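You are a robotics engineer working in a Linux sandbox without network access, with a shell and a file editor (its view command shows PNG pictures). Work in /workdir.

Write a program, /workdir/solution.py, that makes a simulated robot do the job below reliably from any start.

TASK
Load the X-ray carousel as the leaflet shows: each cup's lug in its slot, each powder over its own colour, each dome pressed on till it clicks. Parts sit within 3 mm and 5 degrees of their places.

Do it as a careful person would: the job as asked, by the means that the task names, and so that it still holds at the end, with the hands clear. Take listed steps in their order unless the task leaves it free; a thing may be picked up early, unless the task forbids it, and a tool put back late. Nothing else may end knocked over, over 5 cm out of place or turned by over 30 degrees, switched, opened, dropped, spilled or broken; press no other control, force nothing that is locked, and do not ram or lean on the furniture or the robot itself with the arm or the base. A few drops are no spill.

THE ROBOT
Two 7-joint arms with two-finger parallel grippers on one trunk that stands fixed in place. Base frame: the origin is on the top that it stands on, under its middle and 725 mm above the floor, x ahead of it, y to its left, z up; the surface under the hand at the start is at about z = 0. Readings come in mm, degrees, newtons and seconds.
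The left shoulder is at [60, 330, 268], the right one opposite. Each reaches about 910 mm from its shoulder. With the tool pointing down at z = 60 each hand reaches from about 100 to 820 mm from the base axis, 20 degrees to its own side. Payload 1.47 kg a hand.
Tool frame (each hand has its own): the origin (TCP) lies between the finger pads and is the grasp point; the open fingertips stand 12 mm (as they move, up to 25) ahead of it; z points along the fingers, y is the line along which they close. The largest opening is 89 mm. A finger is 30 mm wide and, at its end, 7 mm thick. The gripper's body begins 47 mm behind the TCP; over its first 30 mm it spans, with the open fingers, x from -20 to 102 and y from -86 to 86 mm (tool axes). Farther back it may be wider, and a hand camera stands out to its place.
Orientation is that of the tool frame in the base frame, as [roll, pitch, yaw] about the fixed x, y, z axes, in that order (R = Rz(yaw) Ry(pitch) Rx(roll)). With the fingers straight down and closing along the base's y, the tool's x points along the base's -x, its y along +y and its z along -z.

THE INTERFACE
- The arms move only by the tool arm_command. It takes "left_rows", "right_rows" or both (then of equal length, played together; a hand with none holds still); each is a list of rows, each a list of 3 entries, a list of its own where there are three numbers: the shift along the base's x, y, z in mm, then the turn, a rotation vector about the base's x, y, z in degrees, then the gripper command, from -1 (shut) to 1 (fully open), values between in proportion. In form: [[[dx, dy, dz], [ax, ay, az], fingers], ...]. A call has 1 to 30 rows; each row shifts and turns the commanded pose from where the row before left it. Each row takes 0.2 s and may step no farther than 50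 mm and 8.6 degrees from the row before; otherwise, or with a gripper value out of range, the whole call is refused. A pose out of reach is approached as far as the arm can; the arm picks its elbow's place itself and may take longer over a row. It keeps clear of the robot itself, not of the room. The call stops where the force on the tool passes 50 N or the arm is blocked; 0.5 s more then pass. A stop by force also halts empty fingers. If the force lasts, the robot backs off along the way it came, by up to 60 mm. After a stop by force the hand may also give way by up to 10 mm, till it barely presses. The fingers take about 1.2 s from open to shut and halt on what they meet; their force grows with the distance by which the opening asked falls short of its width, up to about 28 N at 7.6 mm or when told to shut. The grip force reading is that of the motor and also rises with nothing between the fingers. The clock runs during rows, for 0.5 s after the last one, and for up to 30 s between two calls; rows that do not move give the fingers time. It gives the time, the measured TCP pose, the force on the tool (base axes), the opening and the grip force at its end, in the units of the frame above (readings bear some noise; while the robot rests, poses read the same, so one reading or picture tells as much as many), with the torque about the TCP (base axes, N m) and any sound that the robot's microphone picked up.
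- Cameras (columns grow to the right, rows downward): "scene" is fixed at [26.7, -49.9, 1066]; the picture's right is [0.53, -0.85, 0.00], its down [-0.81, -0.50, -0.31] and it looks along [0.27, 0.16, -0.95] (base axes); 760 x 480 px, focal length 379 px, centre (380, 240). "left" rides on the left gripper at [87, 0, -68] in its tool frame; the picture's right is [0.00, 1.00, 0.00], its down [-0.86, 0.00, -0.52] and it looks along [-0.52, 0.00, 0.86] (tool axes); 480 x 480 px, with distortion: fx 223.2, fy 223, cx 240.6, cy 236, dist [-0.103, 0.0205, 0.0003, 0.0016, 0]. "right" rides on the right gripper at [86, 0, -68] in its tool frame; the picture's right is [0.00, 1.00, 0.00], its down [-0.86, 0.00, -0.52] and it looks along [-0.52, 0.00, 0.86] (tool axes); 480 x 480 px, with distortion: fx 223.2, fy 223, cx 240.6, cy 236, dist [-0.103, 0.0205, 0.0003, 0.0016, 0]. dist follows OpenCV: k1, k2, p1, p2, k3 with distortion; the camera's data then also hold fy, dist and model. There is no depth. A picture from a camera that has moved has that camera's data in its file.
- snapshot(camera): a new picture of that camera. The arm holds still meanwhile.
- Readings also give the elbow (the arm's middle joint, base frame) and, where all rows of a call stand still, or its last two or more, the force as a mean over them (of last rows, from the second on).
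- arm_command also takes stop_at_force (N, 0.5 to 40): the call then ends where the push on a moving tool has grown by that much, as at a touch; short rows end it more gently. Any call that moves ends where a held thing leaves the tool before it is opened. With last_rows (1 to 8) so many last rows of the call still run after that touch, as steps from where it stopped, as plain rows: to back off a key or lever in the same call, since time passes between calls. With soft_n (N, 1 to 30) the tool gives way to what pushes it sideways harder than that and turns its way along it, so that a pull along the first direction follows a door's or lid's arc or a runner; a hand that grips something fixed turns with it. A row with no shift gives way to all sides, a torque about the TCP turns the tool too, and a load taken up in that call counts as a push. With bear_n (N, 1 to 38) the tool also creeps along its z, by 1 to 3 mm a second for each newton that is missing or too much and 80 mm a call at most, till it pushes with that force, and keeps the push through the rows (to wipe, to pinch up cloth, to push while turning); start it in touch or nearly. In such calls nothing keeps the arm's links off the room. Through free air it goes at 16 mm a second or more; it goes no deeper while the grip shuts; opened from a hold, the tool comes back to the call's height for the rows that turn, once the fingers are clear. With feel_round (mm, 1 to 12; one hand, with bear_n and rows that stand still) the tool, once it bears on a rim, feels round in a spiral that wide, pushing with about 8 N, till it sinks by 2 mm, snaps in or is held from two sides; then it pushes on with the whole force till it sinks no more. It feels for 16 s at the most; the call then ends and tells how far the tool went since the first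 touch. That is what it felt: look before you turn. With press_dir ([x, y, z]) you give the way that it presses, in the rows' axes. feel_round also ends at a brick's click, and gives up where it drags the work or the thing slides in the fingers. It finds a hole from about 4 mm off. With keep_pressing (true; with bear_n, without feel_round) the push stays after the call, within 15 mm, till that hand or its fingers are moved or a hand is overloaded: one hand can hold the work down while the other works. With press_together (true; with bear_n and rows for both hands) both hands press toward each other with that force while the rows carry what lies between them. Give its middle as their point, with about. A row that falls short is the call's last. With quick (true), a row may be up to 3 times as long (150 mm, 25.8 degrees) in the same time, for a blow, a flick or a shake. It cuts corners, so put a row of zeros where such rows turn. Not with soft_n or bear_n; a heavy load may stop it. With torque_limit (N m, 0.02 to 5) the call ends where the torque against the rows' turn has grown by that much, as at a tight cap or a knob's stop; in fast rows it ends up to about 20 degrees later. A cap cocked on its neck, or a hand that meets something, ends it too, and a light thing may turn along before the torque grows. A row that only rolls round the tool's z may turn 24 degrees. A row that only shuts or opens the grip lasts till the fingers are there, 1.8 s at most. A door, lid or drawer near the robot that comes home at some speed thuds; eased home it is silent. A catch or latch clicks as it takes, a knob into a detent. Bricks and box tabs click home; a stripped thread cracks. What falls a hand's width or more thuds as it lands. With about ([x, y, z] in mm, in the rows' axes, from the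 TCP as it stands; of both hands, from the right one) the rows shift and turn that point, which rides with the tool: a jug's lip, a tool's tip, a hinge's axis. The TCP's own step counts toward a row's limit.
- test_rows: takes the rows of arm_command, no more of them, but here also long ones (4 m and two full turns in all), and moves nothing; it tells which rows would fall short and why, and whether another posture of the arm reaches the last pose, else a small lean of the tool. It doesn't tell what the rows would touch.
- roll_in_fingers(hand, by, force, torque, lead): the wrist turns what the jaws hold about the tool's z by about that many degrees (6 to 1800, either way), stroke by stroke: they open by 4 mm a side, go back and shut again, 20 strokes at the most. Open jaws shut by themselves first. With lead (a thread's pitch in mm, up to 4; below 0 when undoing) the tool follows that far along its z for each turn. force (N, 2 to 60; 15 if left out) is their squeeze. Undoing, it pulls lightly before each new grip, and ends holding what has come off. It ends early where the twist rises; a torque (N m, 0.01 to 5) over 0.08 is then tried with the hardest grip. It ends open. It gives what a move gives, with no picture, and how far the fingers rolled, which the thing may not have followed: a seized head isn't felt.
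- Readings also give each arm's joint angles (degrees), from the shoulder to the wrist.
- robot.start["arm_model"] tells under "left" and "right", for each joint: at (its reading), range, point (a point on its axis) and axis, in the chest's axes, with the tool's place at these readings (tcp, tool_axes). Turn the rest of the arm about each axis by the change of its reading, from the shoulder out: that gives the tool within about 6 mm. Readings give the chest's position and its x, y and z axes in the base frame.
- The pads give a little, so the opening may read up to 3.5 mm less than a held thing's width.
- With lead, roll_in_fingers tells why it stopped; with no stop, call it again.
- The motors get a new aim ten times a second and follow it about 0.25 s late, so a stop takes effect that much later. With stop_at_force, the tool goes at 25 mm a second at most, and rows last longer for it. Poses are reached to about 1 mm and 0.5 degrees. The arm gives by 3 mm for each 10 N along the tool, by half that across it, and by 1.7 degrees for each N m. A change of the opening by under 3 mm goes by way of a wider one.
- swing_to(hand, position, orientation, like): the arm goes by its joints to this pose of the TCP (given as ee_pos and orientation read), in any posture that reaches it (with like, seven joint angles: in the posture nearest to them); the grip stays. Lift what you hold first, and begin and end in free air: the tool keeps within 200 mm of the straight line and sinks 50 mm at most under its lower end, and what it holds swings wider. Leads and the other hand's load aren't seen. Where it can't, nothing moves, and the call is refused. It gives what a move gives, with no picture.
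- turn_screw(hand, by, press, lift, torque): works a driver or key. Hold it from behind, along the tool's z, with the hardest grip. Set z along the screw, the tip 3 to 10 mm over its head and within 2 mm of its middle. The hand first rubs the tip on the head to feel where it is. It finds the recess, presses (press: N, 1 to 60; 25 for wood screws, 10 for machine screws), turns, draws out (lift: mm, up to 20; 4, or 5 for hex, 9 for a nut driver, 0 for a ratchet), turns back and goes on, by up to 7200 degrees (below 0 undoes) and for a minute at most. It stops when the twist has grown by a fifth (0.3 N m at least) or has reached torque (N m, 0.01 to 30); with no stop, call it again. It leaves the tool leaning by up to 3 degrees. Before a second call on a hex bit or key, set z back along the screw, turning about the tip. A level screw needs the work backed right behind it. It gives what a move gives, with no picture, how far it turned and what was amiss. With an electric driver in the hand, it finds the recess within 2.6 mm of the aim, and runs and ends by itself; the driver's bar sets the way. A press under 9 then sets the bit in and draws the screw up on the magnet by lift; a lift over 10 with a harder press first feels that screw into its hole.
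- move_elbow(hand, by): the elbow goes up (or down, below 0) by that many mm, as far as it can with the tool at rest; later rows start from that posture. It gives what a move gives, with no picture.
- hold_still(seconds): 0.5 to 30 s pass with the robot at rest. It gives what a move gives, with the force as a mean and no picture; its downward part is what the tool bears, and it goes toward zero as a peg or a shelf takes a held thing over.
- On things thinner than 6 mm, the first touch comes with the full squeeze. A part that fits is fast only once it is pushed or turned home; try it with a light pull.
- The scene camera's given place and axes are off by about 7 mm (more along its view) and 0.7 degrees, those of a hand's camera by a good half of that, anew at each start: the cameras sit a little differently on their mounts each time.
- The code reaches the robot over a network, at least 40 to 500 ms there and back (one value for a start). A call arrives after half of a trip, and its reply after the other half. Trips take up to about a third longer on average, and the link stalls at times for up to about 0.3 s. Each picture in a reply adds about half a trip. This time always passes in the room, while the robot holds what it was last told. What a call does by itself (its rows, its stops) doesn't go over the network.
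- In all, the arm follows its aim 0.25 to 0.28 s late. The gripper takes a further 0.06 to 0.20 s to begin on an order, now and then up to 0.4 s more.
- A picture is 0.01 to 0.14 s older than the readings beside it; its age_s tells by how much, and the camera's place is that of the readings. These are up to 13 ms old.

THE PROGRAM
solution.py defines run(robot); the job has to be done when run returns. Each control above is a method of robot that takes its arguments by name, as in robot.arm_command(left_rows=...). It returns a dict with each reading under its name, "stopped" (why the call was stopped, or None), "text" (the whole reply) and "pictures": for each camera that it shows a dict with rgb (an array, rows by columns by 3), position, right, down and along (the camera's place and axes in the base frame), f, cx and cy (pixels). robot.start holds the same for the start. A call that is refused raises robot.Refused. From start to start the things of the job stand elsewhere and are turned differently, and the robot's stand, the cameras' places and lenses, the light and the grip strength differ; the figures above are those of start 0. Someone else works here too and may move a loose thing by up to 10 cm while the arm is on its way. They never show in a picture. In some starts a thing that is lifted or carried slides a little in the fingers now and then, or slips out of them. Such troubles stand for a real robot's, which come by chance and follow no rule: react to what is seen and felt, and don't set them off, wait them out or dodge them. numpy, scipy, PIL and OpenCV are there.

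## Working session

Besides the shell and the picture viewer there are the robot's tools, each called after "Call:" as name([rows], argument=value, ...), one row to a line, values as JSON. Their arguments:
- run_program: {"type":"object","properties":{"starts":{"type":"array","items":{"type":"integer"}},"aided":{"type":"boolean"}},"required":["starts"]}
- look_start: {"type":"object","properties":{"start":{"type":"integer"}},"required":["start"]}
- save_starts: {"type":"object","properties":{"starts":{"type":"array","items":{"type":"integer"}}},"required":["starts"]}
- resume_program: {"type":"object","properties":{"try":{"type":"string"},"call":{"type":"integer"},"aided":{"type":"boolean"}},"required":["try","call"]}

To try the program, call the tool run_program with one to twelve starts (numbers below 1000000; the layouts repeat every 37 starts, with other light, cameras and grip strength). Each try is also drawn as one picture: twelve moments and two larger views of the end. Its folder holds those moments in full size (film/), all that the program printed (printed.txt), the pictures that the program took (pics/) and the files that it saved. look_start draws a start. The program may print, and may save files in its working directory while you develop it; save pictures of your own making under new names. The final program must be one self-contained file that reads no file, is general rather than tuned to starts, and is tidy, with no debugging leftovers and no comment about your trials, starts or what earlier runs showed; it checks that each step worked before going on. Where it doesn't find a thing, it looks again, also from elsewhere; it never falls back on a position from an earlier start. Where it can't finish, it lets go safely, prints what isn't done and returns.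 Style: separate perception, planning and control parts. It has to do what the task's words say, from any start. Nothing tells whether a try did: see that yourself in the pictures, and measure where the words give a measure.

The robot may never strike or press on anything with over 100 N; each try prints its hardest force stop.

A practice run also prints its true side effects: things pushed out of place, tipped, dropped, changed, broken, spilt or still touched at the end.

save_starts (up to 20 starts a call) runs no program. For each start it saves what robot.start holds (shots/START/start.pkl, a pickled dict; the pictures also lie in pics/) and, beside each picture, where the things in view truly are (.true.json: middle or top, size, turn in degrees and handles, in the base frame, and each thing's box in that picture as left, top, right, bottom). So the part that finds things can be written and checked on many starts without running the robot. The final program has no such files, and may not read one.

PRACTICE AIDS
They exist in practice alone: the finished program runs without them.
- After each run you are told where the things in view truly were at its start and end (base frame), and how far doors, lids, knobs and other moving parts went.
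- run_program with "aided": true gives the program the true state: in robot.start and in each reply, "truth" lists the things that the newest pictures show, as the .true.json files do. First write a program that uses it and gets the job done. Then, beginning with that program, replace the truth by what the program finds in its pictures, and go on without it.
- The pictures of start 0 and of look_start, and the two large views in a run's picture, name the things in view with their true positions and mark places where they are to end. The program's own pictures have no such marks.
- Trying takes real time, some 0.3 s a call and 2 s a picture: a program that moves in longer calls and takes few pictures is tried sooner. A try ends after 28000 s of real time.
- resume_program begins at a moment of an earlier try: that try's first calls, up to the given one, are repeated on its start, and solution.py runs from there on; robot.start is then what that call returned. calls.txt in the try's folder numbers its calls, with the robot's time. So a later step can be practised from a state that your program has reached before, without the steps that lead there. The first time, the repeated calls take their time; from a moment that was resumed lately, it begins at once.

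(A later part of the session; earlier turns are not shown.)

```bash
cd /workdir && wc -l src/*.py dev/*.py && cat src/1_geometry.py src/2_view.py
```

```text
   192 src/1_geometry.py
   337 src/2_view.py
   234 src/3_find.py
   115 src/4_watch.py
   199 src/5_plan.py
   146 src/6_choose.py
   108 src/7_control.py
   293 src/8_job.py
    13 dev/cu.py
    22 dev/cv0.py
    29 dev/e1.py
    44 dev/e2.py
    27 dev/e3.py
    34 dev/e4.py
    20 dev/e5.py
    12 dev/e6.py
     8 dev/ed.py
     8 dev/g1.py
    49 dev/g2.py
    22 dev/g3.py
    25 dev/g4.py
    15 dev/g5.py
     5 dev/g6.py
    11 dev/g7.py
    64 dev/hooks.py
    37 dev/ld.py
    40 dev/p1.py
    12 dev/p2.py
     8 dev/sheet.py
     1 dev/short.py
  1215 dev/sol_built.py
    10 dev/t1.py
    24 dev/t10.py
     9 dev/t11.py
    10 dev/t12.py
    18 dev/t13.py
    23 dev/t2.py
    19 dev/t2b.py
    21 dev/t3.py
    27 dev/t4.py
    14 dev/t4b.py
    14 dev/t5.py
    11 dev/t5a.py
     9 dev/t6.py
    14 dev/t7.py
    12 dev/t8.py
    11 dev/t9.py
    13 dev/tr.py
    41 dev/xlib.py
  3645 total
"""Load the X-ray carousel in the leaflet's order: four cups, four powders, four domes.

The file has five parts: geometry (sizes and frames), perception (pictures to poses),
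planning (poses to grasps and paths), control (paths to robot calls) and the job.
Lengths are in mm, angles in degrees and forces in newtons.
"""
from copy import copy
from dataclasses import dataclass, field
from typing import NamedTuple

import cv2
import numpy as np
from scipy.ndimage import gaussian_filter1d, maximum_filter
from scipy.sparse.csgraph import dijkstra
from scipy.spatial.transform import Rotation

# ======================================================================================
# Geometry
# ======================================================================================


class Shape(NamedTuple):
    """One kind of part. Its frame lies in the middle of its foot; a cup's lug is on +x."""
    name: str
    radius: float
    height: float
    wall: float     # height of the straight wall by which it is gripped
    seat: float     # height of its foot over the bench when it is in place
    depth: float    # how far it slides into or over its mate
    free: float     # height over its foot that the fingertips must leave free


CUP = Shape("cup", radius=22, height=22, wall=16, seat=12, depth=6, free=7.8)
POWDER = Shape("powder", radius=15, height=14, wall=13, seat=29, depth=5, free=6.6)
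DOME = Shape("dome", radius=22, height=25, wall=10, seat=28, depth=6, free=2.2)
STACK = (CUP, POWDER, DOME)

LUG_END, LUG_HALF_WIDTH, LUG_TOP = 30.0, 3.0, 6.0
PLATE_RADIUS, PLATE_TOP, KNOB_RADIUS, KNOB_TOP = 88.0, 12.0, 11.0, 38.0
RING_CIRCLE, RING_INNER, RING_OUTER, RING_TOP = 53.0, 23.0, 29.0, 18.0
STATIONS = {"red": 0.0, "blue": 90.0, "yellow": 180.0, "green": 270.0}
LEAFLET_HALF_WIDTH, LEAFLET_LENGTH, LEAFLET_SLOPE = 210.0, 298.0, 62.0

HANDS = ("left", "right")
OTHER = {"left": "right", "right": "left"}
SHOULDER = {"left": np.array([60.0, 330.0, 268.0]), "right": np.array([60.0, -330.0, 268.0])}
ARM_LENGTH, WRIST_OFFSET, WRIST_BACK = 649.0, 76.0, 247.0
MAST = np.array([[0.0, 0.0, 115.0], [-200.0, 0.0, 850.0]])
MAST_PLATE = np.array([[-108.0, -30.0, 95.0], [82.0, 30.0, 120.0]])
MAST_FOOT_RADIUS, MAST_FOOT_TOP, FLANGE_RADIUS, FLANGE_TOP = 47.0, 95.0, 64.0, 12.0
FULL_GAP, FINGER_HALF_WIDTH = 89.0, 15.0
UP = np.array([0.0, 0.0, 1.0])
BENCH_CELLS = np.array([[x, y, 0.0] for x in range(-100, 901, 25) for y in range(-900, 901, 25)])


class Setback(Exception):
    """A step did not work; the job takes stock and tries again."""


def wrap(angle):
    return (angle + 180.0) % 360.0 - 180.0


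def length(vectors):
    return np.linalg.norm(vectors, axis=-1)


def unit(vectors):
    return vectors / np.maximum(length(vectors), 1e-9)[..., None]


def heading(vectors):
    return np.degrees(np.arctan2(vectors[..., 1], vectors[..., 0]))


def direction(angles):
    radians = np.radians(angles)
    return np.stack([np.cos(radians), np.sin(radians), np.zeros_like(radians)], -1)


def frame(position=(0, 0, 0), turn=(0, 0, 0)):
    """Poses (4 x 4) from positions and rotation vectors; both may be arrays."""
    position, turn = np.broadcast_arrays(np.asarray(position, float), np.asarray(turn, float))
    pose = np.tile(np.eye(4), position.shape[:-1] + (1, 1))
    matrices = Rotation.from_rotvec(np.radians(turn.reshape(-1, 3))).as_matrix()
    pose[..., :3, :3] = matrices.reshape(turn.shape[:-1] + (3, 3))
    pose[..., :3, 3] = position
    return pose


def upright(position=(0, 0, 0), yaw=0.0):
    return frame(position, np.multiply.outer(yaw, UP))


def origin(pose):
    return pose[..., :3, 3]


def yaw_of(pose):
    return heading(pose[..., :3, 0])


def tilt_of(pose):
    return np.degrees(np.arccos(np.clip(pose[..., 2, 2], -1, 1)))


def turn_between(start, end):
    return Rotation.from_matrix(end[:3, :3] @ start[:3, :3].T).as_rotvec(degrees=True)


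def apply(pose, points):
    """Points (n x 3) carried by one pose or by an array of poses."""
    return points @ np.swapaxes(pose[..., :3, :3], -1, -2) + pose[..., None, :3, 3]


def circle(radius, z, step=15.0):
    return radius * direction(np.arange(0.0, 360.0, step)) + z * UP


def cylinder(radius, foot, top):
    return np.vstack([circle(radius, foot), circle(radius, top)])


def lattice(*axes):
    return np.stack(np.meshgrid(*axes, indexing="ij"), -1).reshape(-1, len(axes)).astype(float)


def leaflet_point(across, up):
    """Points of the printed sheet. The leaflet's frame is mid foot edge, with y to the back."""
    slope = np.radians(LEAFLET_SLOPE)
    return np.stack(np.broadcast_arrays(across, up * np.cos(slope), up * np.sin(slope)), -1)


def station_frame(colour, z=0.0):
    """A station in the carousel's frame; its x runs out through the slot."""
    return upright(yaw=STATIONS[colour]) @ frame([RING_CIRCLE, 0, z])


def fingertip(gap):
    """How far the fingertips stand ahead of the TCP at this opening."""
    return np.interp(gap, [0, 30, 44, 60, 75, FULL_GAP], [24.8, 24.7, 23.5, 21.1, 17.3, 12.3])


class Posture(NamedTuple):
    """One arm as it was last read."""
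    tool: np.ndarray
    elbow: np.ndarray
    joints: np.ndarray
    gap: float


@dataclass(eq=False)
class Part:
    """A loose part as it was last seen."""
    shape: Shape
    pose: np.ndarray
    colour: str = ""
    lug_seen: bool = False
    score: float = 0.0
    error: float = 0.0      # how far off its place may be
    failures: int = 0

    def __str__(self):
        return f"{self.colour} {self.shape.name}".strip()


@dataclass
class World:
    """All that is known about the bench."""
    leaflet: np.ndarray = None
    carousel: np.ndarray = None
    parts: list = field(default_factory=list)
    places: list = field(default_factory=list)      # where parts have stood: open bench for certain
    loaded: dict = field(default_factory=lambda: dict.fromkeys(STATIONS, 0))
    doubt: np.ndarray = field(default_factory=lambda: np.ones(len(BENCH_CELLS)))    # may a part hide here

    def seat(self, colour, shape):
        return self.carousel @ station_frame(colour, shape.seat)

    def stack_top(self, colour):
        return max([RING_TOP] + [shape.seat + shape.height for shape in STACK[:self.loaded[colour]]])

    def stations_for(self, shape, colour=""):
        """The stations that take such a part next."""
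        return [station for station, count in self.loaded.items()
                if count == STACK.index(shape) and colour in ("", station)]

    def suspect(self, point):
        """Note that a part probably lies near this point."""
        self.doubt += 20 * np.exp(-(length((BENCH_CELLS - point)[:, :2]) / 90) ** 2)


# ======================================================================================
# Perception
# ======================================================================================

GREY = np.array([0.3, 0.45, 0.25])
HUES = {"red": 3.0, "yellow": 46.0, "green": 135.0, "blue": 217.0}
CHROMA = {"red": np.array([1.0, -0.5, -0.5]), "yellow": np.array([0.5, 0.5, -1.0]),
          "green": np.array([-0.7, 1.0, -0.3]), "blue": np.array([-1.0, 0.0, 1.0])}


def read(image, pixels):
    """Interpolated values of an image at pixel places; zero outside it."""
    flat = np.clip(pixels, -9, 9999).astype(np.float32).reshape(-1, pixels.shape[-2], 2)
    return cv2.remap(image, flat, None, cv2.INTER_LINEAR).reshape(pixels.shape[:-1] + image.shape[2:])


class View:
    """A white-balanced picture, its camera's pose, the error that this may cause, and the hidden pixels."""

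    def __init__(self, picture, pose, error=0.0):
        self.pose, self.error = pose, error
        self.focal = np.array([picture["f"], picture.get("fy", picture["f"])])
        self.centre = np.array([picture["cx"], picture["cy"]])
        self.distortion = np.asarray(picture.get("dist", np.zeros(5)), float)
        rgb = picture["rgb"].astype(np.float32)
        some = rgb[::4, ::4].reshape(-1, 3) + 1
        some = some[some.sum(1) >= np.median(some.sum(1))]
        cast = np.median(some / some.mean(1, keepdims=True), 0)
        self.rgb = rgb / np.clip(cast, 0.75, 1.3)
        self.grey = (self.rgb @ GREY).astype(np.float32)
        self.clear = np.ones(self.grey.shape, np.float32)

    def __copy__(self):
        twin = object.__new__(View)
        vars(twin).update(vars(self), clear=self.clear.copy())
        return twin

    def pixels(self, points):
        """Pixel places of points that are given in the camera's frame."""
        k1, k2, p1, p2, k3 = self.distortion
        depth = np.maximum(points[..., 2], 0.15 * length(points))
        x, y = points[..., 0] / depth, points[..., 1] / depth
        r2 = x * x + y * y
        gain = 1 + r2 * (k1 + r2 * (k2 + r2 * k3)) + 99 * (points[..., 2] <= 0)
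        return self.centre + self.focal * np.stack(
            [x * gain + 2 * p1 * x * y + p2 * (r2 + 2 * x * x),
             y * gain + 2 * p2 * x * y + p1 * (r2 + 2 * y * y)], -1)

    def project(self, points):
        return self.pixels((points - origin(self.pose)) @ self.pose[:3, :3])

    def on_plane(self, pixels, z):
        """Where the rays of these pixels meet the level plane at height z."""
        flat = ((np.reshape(pixels, (-1, 1, 2)) - self.centre) / self.focal).astype(float)
        flat = cv2.undistortPoints(flat, np.eye(3), self.distortion)[:, 0]
        rays = np.c_[flat, np.ones(len(flat))] @ self.pose[:3, :3].T
        eye = origin(self.pose)
        return eye + rays * ((z - eye[2]) / np.minimum(rays[:, 2:], -0.01))

    def scale(self, points):
        """Pixels to the mm at these points."""
        return self.focal[0] / length(points - origin(self.pose))

    def error_at(self, point):
        """How far off a place measured in this view may be."""
        return self.error + 1.5 / self.scale(point) ** 2

    def shows(self, points):
        return read(self.clear, self.project(points)) > 0.99

    def hide(self, points):
        """Mark the outline of a convex body as hidden."""
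        ahead = points[(points - origin(self.pose)) @ self.pose[:3, 2] > 1]
        if len(ahead) > 2:
            corners = np.clip(self.project(ahead), -9999, 9999).round().astype(np.int32)
            cv2.fillConvexPoly(self.clear, cv2.convexHull(corners), 0)

    def hide_rod(self, start, end, radius):
        ball = radius * unit(lattice(*[[-1, -0.4, 0.4, 1]] * 3))
        knots = np.linspace(start, end, 5)
        for one, other in zip(knots, knots[1:]):
            self.hide(np.vstack([one + ball, other + ball]))

    def colour_map(self, colour):
        """How surely (0 to 1) each pixel has this colour."""
        hue, saturation, value = cv2.split(cv2.cvtColor(self.rgb, cv2.COLOR_RGB2HSV))
        vivid = np.clip((saturation * value / (value + 15) - 0.15) / 0.12, 0, 1)
        return (vivid * np.clip((26 - np.abs(wrap(hue - HUES[colour]))) / 8, 0, 1)).astype(np.float32)

    def edge_field(self, faint):
        """The slope of lightness at each pixel, scaled to length 1 where it is well over faint."""
        smooth = cv2.GaussianBlur(np.log(self.grey + 25), (0, 0), 0.7)
        slope = np.dstack([cv2.Sobel(smooth, cv2.CV_32F, dx, 1 - dx) / 8 for dx in (1, 0)])
        power = (slope * slope).sum(2)
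        return slope * (self.clear / np.sqrt(power + 6 * float(np.median(power)) + faint ** 2))[..., None]


def camera_pose(picture):
    pose = frame(picture["position"])
    axes = np.array([picture["right"], picture["down"], picture["along"]]).T
    pose[:3, :3] = Rotation.from_matrix(axes).as_matrix()
    return pose


def hide_gripper(view, tool, gap, margin):
    """Mask the hand that carries the camera."""
    tip, half = fingertip(gap), FINGER_HALF_WIDTH + margin
    for side in (-1, 1):
        inner = gap / 2 - margin / 2
        view.hide(apply(tool, np.vstack([
            lattice([-half, half], [side * inner, side * (gap / 2 + 7 + margin)], [tip + margin]),
            lattice([-half, half], [side * inner, side * (gap / 2 + 16 + margin)], [tip - 44])])))
        view.hide(apply(tool, np.vstack([
            lattice([-half, half], [side * inner, side * (gap / 2 + 26 + margin)], [tip - 42 + margin]),
            lattice([-half, half], [side * (gap / 2 + 4), side * (gap / 2 + 50)], [-66])])))
    view.hide(apply(tool, lattice([10, 35 + margin], np.linspace(-90, 90, 13), [-53 + margin, -80])))


def hide_stand(view):
    """Mask the mast and the arms' columns."""
    view.hide(cylinder(MAST_FOOT_RADIUS + 4, 0, MAST_FOOT_TOP))
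    view.hide(lattice(*(MAST_PLATE + [[-4], [4]]).T))
    view.hide_rod(*MAST, 22)
    for shoulder in SHOULDER.values():
        foot = shoulder * [1, 1, 0]
        view.hide(foot + cylinder(FLANGE_RADIUS + 3, 0, FLANGE_TOP))
        view.hide(foot + lattice([-105, 0], [-30, 30], [0, 60]))
        view.hide_rod(foot + 50 * UP, shoulder, 52)


def hide_arm(view, hand, elbow, tool):
    wrist, palm, camera = apply(tool, np.array([[0, 0, -WRIST_BACK], [0, 0, -45], [92, 0, -78]]))
    view.hide_rod(SHOULDER[hand], elbow, 85)
    view.hide_rod(elbow, wrist, 80)
    view.hide_rod(wrist, palm, 68)
    view.hide_rod(palm, camera, 26)


def hide_leaflet(view, leaflet):
    across, up = lattice(np.linspace(-1, 1, 9) * (LEAFLET_HALF_WIDTH + 10),
                         np.linspace(-8, LEAFLET_LENGTH + 10, 7)).T
    view.hide(apply(leaflet, leaflet_point(across, up) - [0, 6, 0]))


def hide_part(view, shape, pose, margin):
    view.hide(apply(pose, cylinder(shape.radius + margin, -margin, shape.height)))
    if shape is CUP:
        half = LUG_HALF_WIDTH + margin
        view.hide(apply(pose, lattice([0, LUG_END + margin], [-half, half], [-margin, LUG_TOP])))


# ---- Outlines of the things, and fitting them to the edges in a picture -----------------

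class Edges(NamedTuple):
    """Points on edges. Across a signed edge, rgb @ channel grows in the direction outward."""
    points: np.ndarray
    tangents: np.ndarray
    outward: np.ndarray
    channel: np.ndarray
    signed: np.ndarray


def edge(points, tangents, outward, channel=None):
    """An edge from its points; without a channel it may be light to dark or dark to light."""
    columns = np.broadcast_arrays(points, tangents, outward, GREY if channel is None else channel)
    return Edges(*columns, np.full(len(points), channel is not None))


def join(edges):
    return Edges(*map(np.concatenate, zip(*edges)))


def rim(eye, radius, z, facing=(-1, 1), channel=None, angles=None, centre=np.zeros(3)):
    """The stretch of a level circle whose outer side faces the eye, in plan, by a cosine in this range."""
    outward = direction(np.arange(0, 360, 10.0) if angles is None else angles)
    points = centre + radius * outward + z * UP
    cosine = (unit((eye - points) * [1, 1, 0]) * outward).sum(1)
    keep = (cosine.clip(-1, 1) >= facing[0]) & (cosine.clip(-1, 1) <= facing[1])
    return edge(points[keep], np.cross(UP, outward[keep]), outward[keep], channel)


def lug_outline(eye):
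    """The edges of the lug that part a face turned to the eye from one turned away."""
    low, high = np.array([[CUP.radius, -LUG_HALF_WIDTH, 0], [LUG_END, LUG_HALF_WIDTH, LUG_TOP]])
    middle, half, axes = (low + high) / 2, (high - low) / 2, np.eye(3)
    edges = []
    for along in range(3):
        for first, second in lattice([-1, 1], [-1, 1]):
            faces = first * axes[along - 1], second * axes[along - 2]
            centre = middle + half * sum(faces)
            if (faces[0] @ (eye - centre) > 0) != (faces[1] @ (eye - centre) > 0):
                points = centre + np.outer(np.linspace(-0.6, 0.6, 6), half * axes[along])
                edges.append(edge(points[~behind_cup(points, eye)], axes[along], sum(faces), GREY))
    return join(edges)


def behind_cup(points, eye):
    """Whether the cup's body hides these points of its own frame from the eye."""
    rays = eye - points
    reach = (CUP.wall - points[..., 2]) / np.maximum(rays[..., 2], 1)
    nearest = -(points * rays)[..., :2].sum(-1) / np.maximum(length(rays[..., :2]) ** 2, 1)
    passing = points + rays * np.clip(nearest, 0, reach)[..., None]
    return length(passing[..., :2]) < CUP.radius - 0.3


def glass_outline(eye):
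    """The skyline of a dome's glass, which is half an ellipsoid."""
    centre, size = 10.0 * UP, np.array([20.0, 20.0, 14.6])
    sight = (eye - centre) / size
    distance, sight = length(sight), unit(sight)
    side = unit(np.cross(UP, sight + [1e-6, 0, 0]))
    around = circle(1, 0, 10.0)[:, :2] @ [side, np.cross(sight, side)]
    points = sight / distance + np.sqrt(1 - distance ** -2) * around
    keep = points[:, 2] > 0.15
    return edge(centre + size * points[keep], size * np.cross(sight, around[keep]), around[keep])


def cup_outline(eye, lifted=False):
    """The edges of a cup that do not move with the light: its lug, its flanks and, aloft, its skyline."""
    edges = [lug_outline(eye), rim(eye, 22.0, 16.0, (-0.35, 0.35)), rim(eye, 16.0, 21.6, (-0.35, 0.35), GREY)]
    return join(edges + lifted * [rim(eye, 22.0, 0.3, (0.15, 1)), rim(eye, 17.8, 21.0, (-1, -0.35))])


def part_outline(shape, eye, colour=""):
    """The round edges of a part that show from the eye, all in the part's frame."""
    if shape is CUP:
        edges = [rim(eye, 22.0, 0.3, (0.15, 1)), rim(eye, 22.0, 16.0, (-0.35, 1)),
                 rim(eye, 17.8, 20.5, (0.35, 1), -GREY), rim(eye, 16.0, 21.0, (-1, 0.35), GREY),
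                 rim(eye, 14.6, 17.0, (-1, 0), -GREY)]
    elif shape is POWDER:
        gain, loss = (CHROMA[colour], -CHROMA[colour]) if colour else (None, None)
        edges = [rim(eye, 13.0, 14.0, channel=loss), rim(eye, 15.0, 12.0, (0.2, 1), gain),
                 rim(eye, 15.0, 5.0, (0.2, 1), loss), rim(eye, 14.9, 13.3, (-1, 0))]
    else:
        edges = [rim(eye, 21.8, 0.2, (0.05, 1), GREY), rim(eye, 21.7, 10.0, (-1, 0), GREY),
                 rim(eye, 20.0, 10.0, (0.1, 1), -GREY), glass_outline(eye)]
    return join(edges)


def carousel_outline(eye):
    edges = [rim(eye, PLATE_RADIUS, 10.3, (-1, 0), GREY, np.arange(0, 360, 5.0))]
    for colour, angle in STATIONS.items():
        ring = {"angles": angle + np.arange(20, 341, 8.0), "centre": RING_CIRCLE * direction(angle)}
        edges += [rim(eye, RING_OUTER, RING_TOP, (-1, 1), -CHROMA[colour], **ring),
                  rim(eye, RING_INNER, RING_TOP, (0, 1), CHROMA[colour], **ring)]
    return join(edges)


def eye_in(pose, view):
    return origin(np.linalg.inv(pose) @ view.pose)


def trace(view, edges, seen_as):
    """Pixel places and outward normals of edges whose frame has the pose seen_as in the camera."""
    pixels, along, out = (view.pixels(apply(seen_as, edges.points + 0.05 * step))
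                          for step in (0, edges.tangents, edges.outward))
    normals = unit((along - pixels)[..., ::-1] * [1, -1])
    return pixels, normals * np.where(((out - pixels) * normals).sum(-1) < 0, -1, 1)[..., None]


def doubled(vectors):
    """Plane vectors with their angles doubled, so that opposite ones become the same."""
    x, y = vectors[..., 0], vectors[..., 1]
    return np.stack([x * x - y * y, 2 * x * y], -1)


def best_pose(view, edges, poses):
    """The one of these poses at which the picture's edges follow a colourless outline best."""
    pixels, normals = trace(view, edges, np.linalg.inv(view.pose) @ poses)
    slope = read(view.edge_field(faint=0.04), pixels)
    across = (slope * normals).sum(-1) * edges.channel.sum(1)
    astray = length(slope) ** 2 - across ** 2
    return poses[(across * np.where(edges.signed, np.abs(across), across) - astray).sum(-1).argmax()]


def match_edges(view, edges, seen_as, reach):
    """Search across each edge point for the picture's edge; gives points, pixels and normals."""
    pixels, normals = trace(view, edges, seen_as)
    steps = np.arange(-reach - 2, reach + 2.01, 0.25)
    lines = pixels[:, None] + normals[:, None] * steps[:, None]
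    signal = (read(view.rgb, lines) * edges.channel[:, None]).sum(-1)
    slope = 4 * gaussian_filter1d(signal, 2.5, axis=1, order=1)[:, 7:-7]
    slope, steps = np.where(edges.signed[:, None], slope, np.abs(slope)), steps[8:-8]
    before, here, after = slope[:, :-2], slope[:, 1:-1], slope[:, 2:]
    peaks = here * ((here >= before) & (here > after) & (here > 1.0))
    best = np.arange(len(pixels)), (peaks * np.exp(-(steps / reach) ** 2)).argmax(1)
    bend = np.minimum((before - 2 * here + after)[best], -1e-6)
    shift = steps[best[1]] + 0.125 * (before - after)[best] / bend
    shown = read(view.clear, lines[:, 8:-8]).min(1) > 0.99
    found = shown & (peaks[best] > 0)
    return edges.points[found], (pixels + normals * shift[:, None])[found], normals[found], shown.sum()


class Fit(NamedTuple):
    values: np.ndarray
    share: float    # of the outline in sight that lies on an edge, in the worst view
    count: int      # outline points that lie on an edge, in the worst view


def fit_outline(views, outline, seen_as, spread, reaches=(4, 3, 2, 2)):
    """Fit the values for which the poses seen_as(values), one a view, put an outline on its edges.

    The values start at zero, and spread tells how far from zero each may well be.
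    """
    def errors(values):
        return [((view.pixels(apply(pose, points)) - pixels) * normals).sum(1)
                for view, pose, (points, pixels, normals, _) in zip(views, seen_as(values), matches)]

    values, prior = np.zeros(len(spread)), np.diag(np.asarray(spread, float) ** -2)
    for reach in reaches:
        matches = [match_edges(view, outline(origin(np.linalg.inv(pose))), pose, reach)
                   for view, pose in zip(views, seen_as(values))]
        error = np.concatenate(errors(values))
        slopes = np.array([np.concatenate(errors(values + 0.01 * axis)) - error
                           for axis in np.eye(len(values))]) / 0.01
        step = np.zeros(len(values))
        for width in reach * np.array([1, 0.5, 0.25, 0.25]):
            weighted = slopes / (1 + ((error + step @ slopes) / width) ** 2)
            step = -np.linalg.solve(weighted @ slopes.T + prior, weighted @ error + prior @ values)
        values = values + step
    counts = np.array([(np.abs(error) < 0.9).sum() for error in errors(values)])
    return Fit(values, (counts / np.maximum([match[3] for match in matches], 1)).min(), counts.min())


def fit_pose(view, outline, pose, spread, reaches=(4, 3, 2, 2)):
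    """Refine a pose; spread is given for shifts along and turns about its own axes, 0 for none."""
    free = np.flatnonzero(spread)

    def moved(values):
        return pose @ frame(*(values @ np.eye(6)[free]).reshape(2, 3))

    to_camera = np.linalg.inv(view.pose)
    fit = fit_outline([view], outline, lambda values: [to_camera @ moved(values)],
                      np.take(spread, free), reaches)
    return moved(fit.values), fit
```

```bash
cd /workdir && cat src/3_find.py src/4_watch.py
```

```text
# ---- The leaflet ------------------------------------------------------------------------

# The leaflet's drawings as ellipses: across, up, half width, half height, darkness.
LEAFLET_DRAWINGS = ((-135, 192, 61, 41, 1.0), (-1, 185, 54, 40, 0.45), (133, 184, 53, 38, 0.45),
                    (-135, 52, 51, 37, 0.4), (0, 68, 61, 41, 0.8), (133, 67, 52, 52, 0.8))


def leaflet_darkness(across, up):
    darkness = 0.35 * ((up > 270) & (across < 40))
    for centre, level, half_width, half_height, dark in LEAFLET_DRAWINGS:
        radius = np.hypot((across - centre) / half_width, (up - level) / half_height)
        darkness = darkness + dark * np.clip((1 - radius) / 0.2 + 0.5, 0, 1)
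    return darkness


def leaflet_match(view, yaw, feet, step):
    """Correlation of the leaflet's print with a view, for a grid of foot points with rows across it."""
    dark = cv2.GaussianBlur(-np.log(view.grey + 15), (0, 0), 0.2 * step)
    layers = np.dstack([view.clear, view.clear * dark, view.clear * dark * dark])
    across = np.arange(-(204 // step), 204 // step + 1) * step
    rows = np.arange(10, 295, max(step, 15))
    plain, printed, squared = 0, 0, 0
    for up in rows:
        seen = read(layers, view.project(feet + apply(upright(yaw=yaw), leaflet_point([0], up))))
        darkness = leaflet_darkness(across, up)[None]
        plain, printed, squared = (
            total + cv2.filter2D(seen.astype(float), -1, darkness ** power, borderType=cv2.BORDER_CONSTANT)
            for power, total in enumerate((plain, printed, squared)))
    count = plain[..., 0] + 1e-3
    covariance = printed[..., 1] - printed[..., 0] * plain[..., 1] / count
    print_spread = squared[..., 0] - printed[..., 0] ** 2 / count + 1
    view_spread = plain[..., 2] - plain[..., 1] ** 2 / count + 0.02 * count
    return covariance / np.sqrt(print_spread * np.abs(view_spread)), count / (len(rows) * len(across))


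def find_leaflet(views):
    """The pose of the leaflet, which faces the robot, or None."""
    def search(centre, yaws, half_width, half_depth, step):
        best = (-1, None)
        across = np.arange(-half_width - 205, half_width + 205, step)
        grid = lattice(np.arange(-half_depth, half_depth, step), across, [0])[:, [1, 0, 2]]
        for yaw in yaws:
            feet = apply(upright(centre, yaw), grid).reshape(-1, len(across), 3)
            matches = (leaflet_match(view, yaw, feet, step) for view in views)
            score = sum(correlation ** 3 * shown for correlation, shown in matches)
            score = score * (np.abs(across) <= half_width)
            if score.max() > best[0]:
                best = score.max(), upright(feet.reshape(-1, 3)[score.argmax()], yaw)
        return best

    _, pose = search([480, 0, 0], np.arange(-156, -23, 6), 520, 260, 13)
    score, pose = search(origin(pose), yaw_of(pose) + np.arange(-5, 5.1, 1.25), 24, 24, 4)
    return pose if score > 0.15 else None


# ---- The carousel -----------------------------------------------------------------------

def spot_carousel(view):
    """A rough pose of the carousel from its four coloured rings, or None."""
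    step = 2.5
    xs, ys = np.arange(-150, 850, step), np.arange(-800, 800, step)
    ground = lattice(xs, ys, [RING_TOP]).reshape(len(xs), len(ys), 3)
    pixels = view.project(ground)
    clear = read(view.clear, pixels)
    radius = length(lattice(*[np.arange(-17, 18) * step] * 2)).reshape(35, 35)
    band = (np.abs(radius - (RING_INNER + RING_OUTER) / 2) < 3).astype(np.float32)
    beside = (np.abs(radius - 39) < 3).astype(np.float32)
    kernel = band / band.sum() - beside / beside.sum()
    pad = int(RING_CIRCLE / step) + 2
    rings = {colour: np.pad(np.sqrt(np.clip(cv2.filter2D(
        read(view.colour_map(colour), pixels) * clear, -1, kernel), 0, 1)), pad) for colour in STATIONS}
    best = (1.5, None)
    for yaw in np.arange(0, 360, 3.0):
        score = 0
        for colour, angle in STATIONS.items():
            i, j, _ = pad + np.round(RING_CIRCLE * direction(yaw + angle) / step).astype(int)
            score = score + rings[colour][i:i + len(xs), j:j + len(ys)]
        if score.max() > best[0]:
            best = score.max(), upright(ground.reshape(-1, 3)[score.argmax()] * [1, 1, 0], yaw)
    return best[1]


def hide_load(view, carousel, world):
    """Mask what stands over the carousel's rings."""
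    view.hide(apply(carousel, cylinder(KNOB_RADIUS + 1, RING_TOP, KNOB_TOP)))
    for colour, count in world.loaded.items():
        for shape in STACK[:count]:
            body = cylinder(shape.radius, max(shape.seat, RING_TOP), shape.seat + shape.wall)
            crown = circle(0.8 * shape.radius, shape.seat + shape.height)
            view.hide(apply(carousel @ station_frame(colour), np.vstack([body, crown])))


def find_carousel(view, world):
    """The carousel's pose in a view, or None. It is sought first where it was last seen."""
    def refine(guess):
        clear = view.clear.copy()
        hide_load(view, guess, world)
        pose, fit = fit_pose(view, carousel_outline, guess, (5, 5, 5 if view.error else 0, 0, 0, 5),
                             (6, 4, 3, 2, 2))
        view.clear = clear
        return upright(origin(pose) * [1, 1, 0], yaw_of(pose)) if fit.share > 0.6 and fit.count > 35 else None

    pose = None if world.carousel is None else refine(world.carousel)
    if pose is None and (guess := spot_carousel(view)) is not None:
        pose = refine(guess)
    return pose


def calibrate_camera(views, carousel, world):
    """The correction of a hand camera's mount under which all its views show one carousel.

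    Gives that correction and the carousel's pose, or None where the views do not agree.
    """
    def unpack(values):
        return frame(values[:3], values[3:6]), carousel @ upright([*values[6:8], 0], values[8])

    def seen_as(values):
        correction, pose = unpack(values)
        return [np.linalg.inv(view.pose @ correction) @ pose for view in views]

    for view in views:
        hide_load(view, carousel, world)
    fit = fit_outline(views, carousel_outline, seen_as, (4, 4, 4, 0.5, 0.5, 0.5, 8, 8, 4),
                      (9, 7, 5, 4, 3, 2, 2))
    return unpack(fit.values) if fit.share > 0.7 and fit.count > 40 else None


# ---- The parts --------------------------------------------------------------------------

def find_lug(view, pose):
    """The turn of a cup about its own axis that puts its x on the black lug, or None."""
    angles = np.arange(0, 360, 2.0)
    spots = apply(upright(yaw=angles), lattice(np.arange(22, 34, 1.0), [0], [LUG_TOP - 2]))
    pixels = view.project(apply(pose, spots))
    shown = (read(view.clear, pixels) > 0.99).all(1)
    light = gaussian_filter1d(gaussian_filter1d(read(view.grey, pixels), 1.2, axis=1).min(1), 2, mode="wrap")
    beside = np.minimum(np.roll(light, 10), np.roll(light, -10))
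    contrast = (1 - light / (beside + 1)) * shown
    needed = np.interp(view.scale(origin(pose)), [0.5, 1.0], [0.24, 0.38])
    return angles[contrast.argmax()] if contrast.max() > needed else None


def scan_outline(view, edge_field, shape, z=0.0):
    """Foot points at height z where the outline of an upright part fits the picture."""
    tile, pad = 32, 80
    padded = cv2.copyMakeBorder(edge_field, *[pad, pad + tile] * 2, cv2.BORDER_CONSTANT)
    rows, columns = view.grey.shape
    scores = np.zeros((rows + tile, columns + tile), np.float32)
    corners = lattice(range(0, columns, tile), range(0, rows, tile)).astype(int)
    for corner, point in zip(corners, view.on_plane(corners + tile // 2, z + shape.wall)):
        left, top = corner
        if length(point - [350, 0, 0]) > 1000 or view.scale(point) < 0.3 \
                or not view.clear[top:top + tile, left:left + tile].any():
            continue
        pose = frame(point - shape.wall * UP)
        pixels, normals = trace(view, part_outline(shape, eye_in(pose, view)), np.linalg.inv(view.pose) @ pose)
        starts = corner + pad + np.clip(np.round(pixels - corner - tile // 2), -pad, pad).astype(int)
        total = sum(padded[v:v + tile, u:u + tile] @ weight for (u, v), weight in zip(starts, doubled(normals)))
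        scores[top:top + tile, left:left + tile] = total / len(starts)
    peaks = np.argwhere((scores > 0.25) & (scores == maximum_filter(scores, 7)))
    peaks = peaks[np.argsort(-scores[tuple(peaks.T)])[:40]]
    return view.on_plane(peaks[:, ::-1], z + shape.wall) - shape.wall * UP if len(peaks) else []


def tones(view, shape, pose):
    """The colour on top of a part, if any, and whether it has a dome's dark rim and amber glass."""
    def rgb(*circles):
        return read(view.rgb, view.project(apply(pose, np.array([circle(*size) for size in circles])))) + 2

    top = np.median(rgb((4, 15), (9, 15)), (0, 1))
    bench = np.median(rgb((shape.radius + 14, shape.wall / 2)), (0, 1))
    hue, saturation, value = cv2.cvtColor(top[None, None], cv2.COLOR_RGB2HSV)[0, 0]
    colour = min(HUES, key=lambda name: abs(wrap(hue - HUES[name])))
    vivid = saturation * value / (value + 15) > 0.27 and abs(wrap(hue - HUES[colour])) < 25
    lightness = np.percentile((rgb((21, 10), (21.5, 7), (21.5, 3.5)) @ GREY).min(0), 25) / (bench @ GREY)
    amber = np.log(top / bench) @ [1, 0, -1]
    return colour if vivid else "", lightness - 3 * amber < 0.27


def roundness(view, edge_field, shape, pose):
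    """How well (up to 1) the picture's edges follow the least supported third of a part's outline."""
    pixels, normals = trace(view, part_outline(shape, eye_in(pose, view)), np.linalg.inv(view.pose) @ pose)
    scores = (read(edge_field, pixels) * doubled(normals)).sum(-1)
    sectors = (heading(normals) // 60).astype(int) % 6
    return np.sort(np.bincount(sectors, scores, 6) / np.maximum(np.bincount(sectors, None, 6), 1))[:2].mean()


def measure_cup(view, pose):
    """A cup's pose, and whether its lug shows. Its rims are faint and alike, so all places near are tried."""
    shifts = frame(lattice(*[np.arange(-11, 11.1, 0.55)] * 2, [0]))
    pose = best_pose(view, part_outline(CUP, eye_in(pose, view)), pose @ shifts)
    turn = find_lug(view, pose)
    if turn is None:
        return pose @ upright(yaw=heading(-eye_in(pose, view))), False
    pose = pose @ upright(yaw=turn)
    eye, moves = eye_in(pose, view), lattice(*[np.arange(-2.4, 2.5, 0.6)] * 2, [0], np.arange(-9, 9.1, 1.5))
    pose = best_pose(view, join([part_outline(CUP, eye), lug_outline(eye)]), pose @ upright(moves[:, :3], moves[:, 3]))
    return fit_pose(view, cup_outline, pose, (1, 1, 0, 0, 0, 3), (2, 1.5))[0], True


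def measure_standing(view, shape, pose, colour):
    """The exact pose of a part that stands upright about at this pose, and whether a lug shows."""
    if shape is CUP:
        return measure_cup(view, pose)
    return fit_pose(view, lambda eye: part_outline(shape, eye, colour), pose, (2, 2, 0, 0, 0, 0), (3, 2, 1.5))[0], False


def identify(view, edge_field, shape, guess):
    """The part of this shape that stands about at the guessed pose, or None."""
    colour, _ = tones(view, shape, guess)
    if bool(colour) != (shape is POWDER) or roundness(view, edge_field, shape, guess) < 0.05 \
            or view.shows(apply(guess, circle(shape.radius, shape.wall))).mean() < 0.85:
        return None
    pose, lug_seen = measure_standing(view, shape, guess, colour)
    score = max(roundness(view, edge_field, shape, tried) for tried in (guess, pose))
    domed = not colour and any(tones(view, shape, tried)[1] for tried in (guess, pose))
    if score < (0.12 if colour else 0.2) or domed != (shape is DOME):
        return None
    return Part(shape, pose, colour, lug_seen, score, view.error_at(origin(pose)))


def find_parts(view):
    """All parts that stand upright on the bench in the clear part of a view."""
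    edge_field = doubled(view.edge_field(faint=0.008))
    found = [identify(view, edge_field, shape, frame(point))
             for shape in STACK for point in scan_outline(view, edge_field, shape)]
    parts = []
    for part in sorted(filter(None, found), key=lambda part: (part.shape is CUP, -part.score)):
        if all(length(origin(part.pose) - origin(other.pose)) > part.shape.radius + other.shape.radius - 6
               for other in parts):
            parts.append(part)
    return parts


def measure_held(view, part, tool, grip):
    """The pose in the tool's frame of a part that was last held at grip, or None.

    Between two pads a part can slide along x and z, and turn about y and about its own axis.
    """
    def moved(values):
        x, z, pitch, spin = np.moveaxis(values, -1, 0)
        slide = frame(np.stack([x, 0 * x, z], -1), np.multiply.outer(pitch, [0, 1, 0]))
        return tool @ pinch @ slide @ np.linalg.inv(pinch) @ grip @ upright(yaw=spin)

    def outline(eye, colour=part.colour):
        return cup_outline(eye, lifted=True) if part.shape is CUP else part_outline(part.shape, eye, colour)

    pinch = frame(apply(grip, np.array([[0, 0, 0.75 * part.shape.wall]]))[0])
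    to_camera, spread = np.linalg.inv(view.pose), (1.0, 1.0, 2.0, 3.0 if part.shape is CUP else 0.01)
    moves = lattice(np.arange(-7, 7.1), np.arange(-4, 7.1), np.arange(-24, 25, 4),
                    np.arange(-12, 13, 2) if part.shape is CUP else [0])
    fits = []
    for start in (grip, np.linalg.inv(tool) @ best_pose(view, outline(eye_in(tool @ grip, view), ""), moved(moves))):
        grip = start
        fit = fit_outline([view], outline, lambda values: [to_camera @ moved(values)], spread, (3, 2, 2))
        fits.append((fit.share - 0.05 * len(fits), np.linalg.inv(tool) @ moved(fit.values)))
    share, grip = max(fits, key=lambda fit: fit[0])
    return grip if share > 0.45 else None


# ---- Keeping the world up to date ---------------------------------------------------------

def merge_parts(world, view, found):
    """Enter the parts found in a view, and strike those that it plainly shows to be gone."""
    def apart(pair):
        return length(origin(pair[0].pose) - origin(pair[1].pose))

    unmatched, new = list(world.parts), list(found)
    for old, seen in sorted(((old, seen) for old in world.parts for seen in found if str(old) == str(seen)), key=apart):
        if old in unmatched and seen in new and apart((old, seen)) < 22 + old.error + seen.error:
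            unmatched.remove(old)
            new.remove(seen)
            moved = apart((old, seen)) > 1 + old.error + seen.error
            if old.lug_seen and not seen.lug_seen and not moved:
                seen.pose, seen.lug_seen = upright(origin(seen.pose), yaw_of(old.pose)), True
            if moved or seen.error < old.error + 1:
                old.pose, old.lug_seen, old.error = seen.pose, seen.lug_seen, seen.error
            elif seen.lug_seen and not old.lug_seen:
                old.pose, old.lug_seen = upright(origin(old.pose), yaw_of(seen.pose)), True
            old.score = max(old.score, seen.score)
    for old in unmatched:
        around = apply(old.pose, cylinder(old.shape.radius + 5, 0, old.shape.height))
        if not view.error and view.scale(origin(old.pose)) > 0.85 and view.shows(around).all():
            world.parts.remove(old)
            world.suspect(origin(old.pose))
    world.parts += new
    world.places += [origin(part.pose) for part in found if part.score > 0.42 and part.error < 30]


class Cameras:
    """Takes pictures, masks the robot in them, and enters what they show in the world."""

    def __init__(self, robot, arms, world):
        self.robot, self.arms, self.world = robot, arms, world
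        self.mounts = {hand: np.linalg.inv(arms[hand].tool) @ camera_pose(robot.start["pictures"][hand])
                       for hand in HANDS}
        self.calibrated = set()

    def hand_view(self, hand, picture):
        """A hand camera's picture with only its own gripper masked."""
        posture, exact = self.arms[hand], hand in self.calibrated
        view = View(picture, posture.tool @ self.mounts[hand], 0 if exact else 12)
        hide_gripper(view, posture.tool, posture.gap, 2 if exact else 6)
        return view

    def view(self, camera, picture=None):
        picture = picture or self.robot.snapshot(camera=camera)["pictures"][camera]
        view = self.hand_view(camera, picture) if camera in HANDS else View(picture, camera_pose(picture), 25)
        hide_stand(view)
        for hand in HANDS:
            if hand != camera:
                hide_arm(view, hand, self.arms[hand].elbow, self.arms[hand].tool)
        if self.world.leaflet is not None:
            hide_leaflet(view, self.world.leaflet)
        return view

    def note_carousel(self, view):
        """Enter the carousel's pose if the view shows it, and tell whether it does."""
        known, pose = self.world.carousel, find_carousel(view, self.world)
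        if pose is not None:
            error = view.error_at(origin(pose))
            if known is None or error < 3 or length(origin(pose) - origin(known)) > error:
                self.world.carousel = pose
            view.hide(apply(pose, cylinder(PLATE_RADIUS + 2, 0, RING_TOP)))
            hide_load(view, pose, self.world)
        return pose is not None

    def note(self, view):
        """Enter all that a view shows of the bench."""
        world = self.world
        if not self.note_carousel(view) and world.carousel is not None:
            view.hide(apply(world.carousel, cylinder(PLATE_RADIUS + 2, 0, RING_TOP)))
            hide_load(view, world.carousel, world)
        merge_parts(world, view, [part for part in find_parts(view) if bench_prior(world, origin(part.pose)) > 0.02])
        world.doubt *= 1 - cell_quality(view)


def bench_prior(world, points):
    """How likely (up to 1) parts are to stand at these points: they are set out before the leaflet."""
    across, back, _ = ((points - origin(world.leaflet)) @ world.leaflet[:3, :3]).T
    return np.exp(-(across / 580) ** 4 - ((back + 220) / 320) ** 4)


def cell_quality(view):
    """How likely a view is to reveal a part in each cell of the bench."""
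    corners = BENCH_CELLS[:, None] + circle(24, 12, 90.0)
    return view.shows(corners).all(1) * np.interp(view.scale(BENCH_CELLS), [0.3, 0.45, 0.7], [0, 0.7, 0.95])
```

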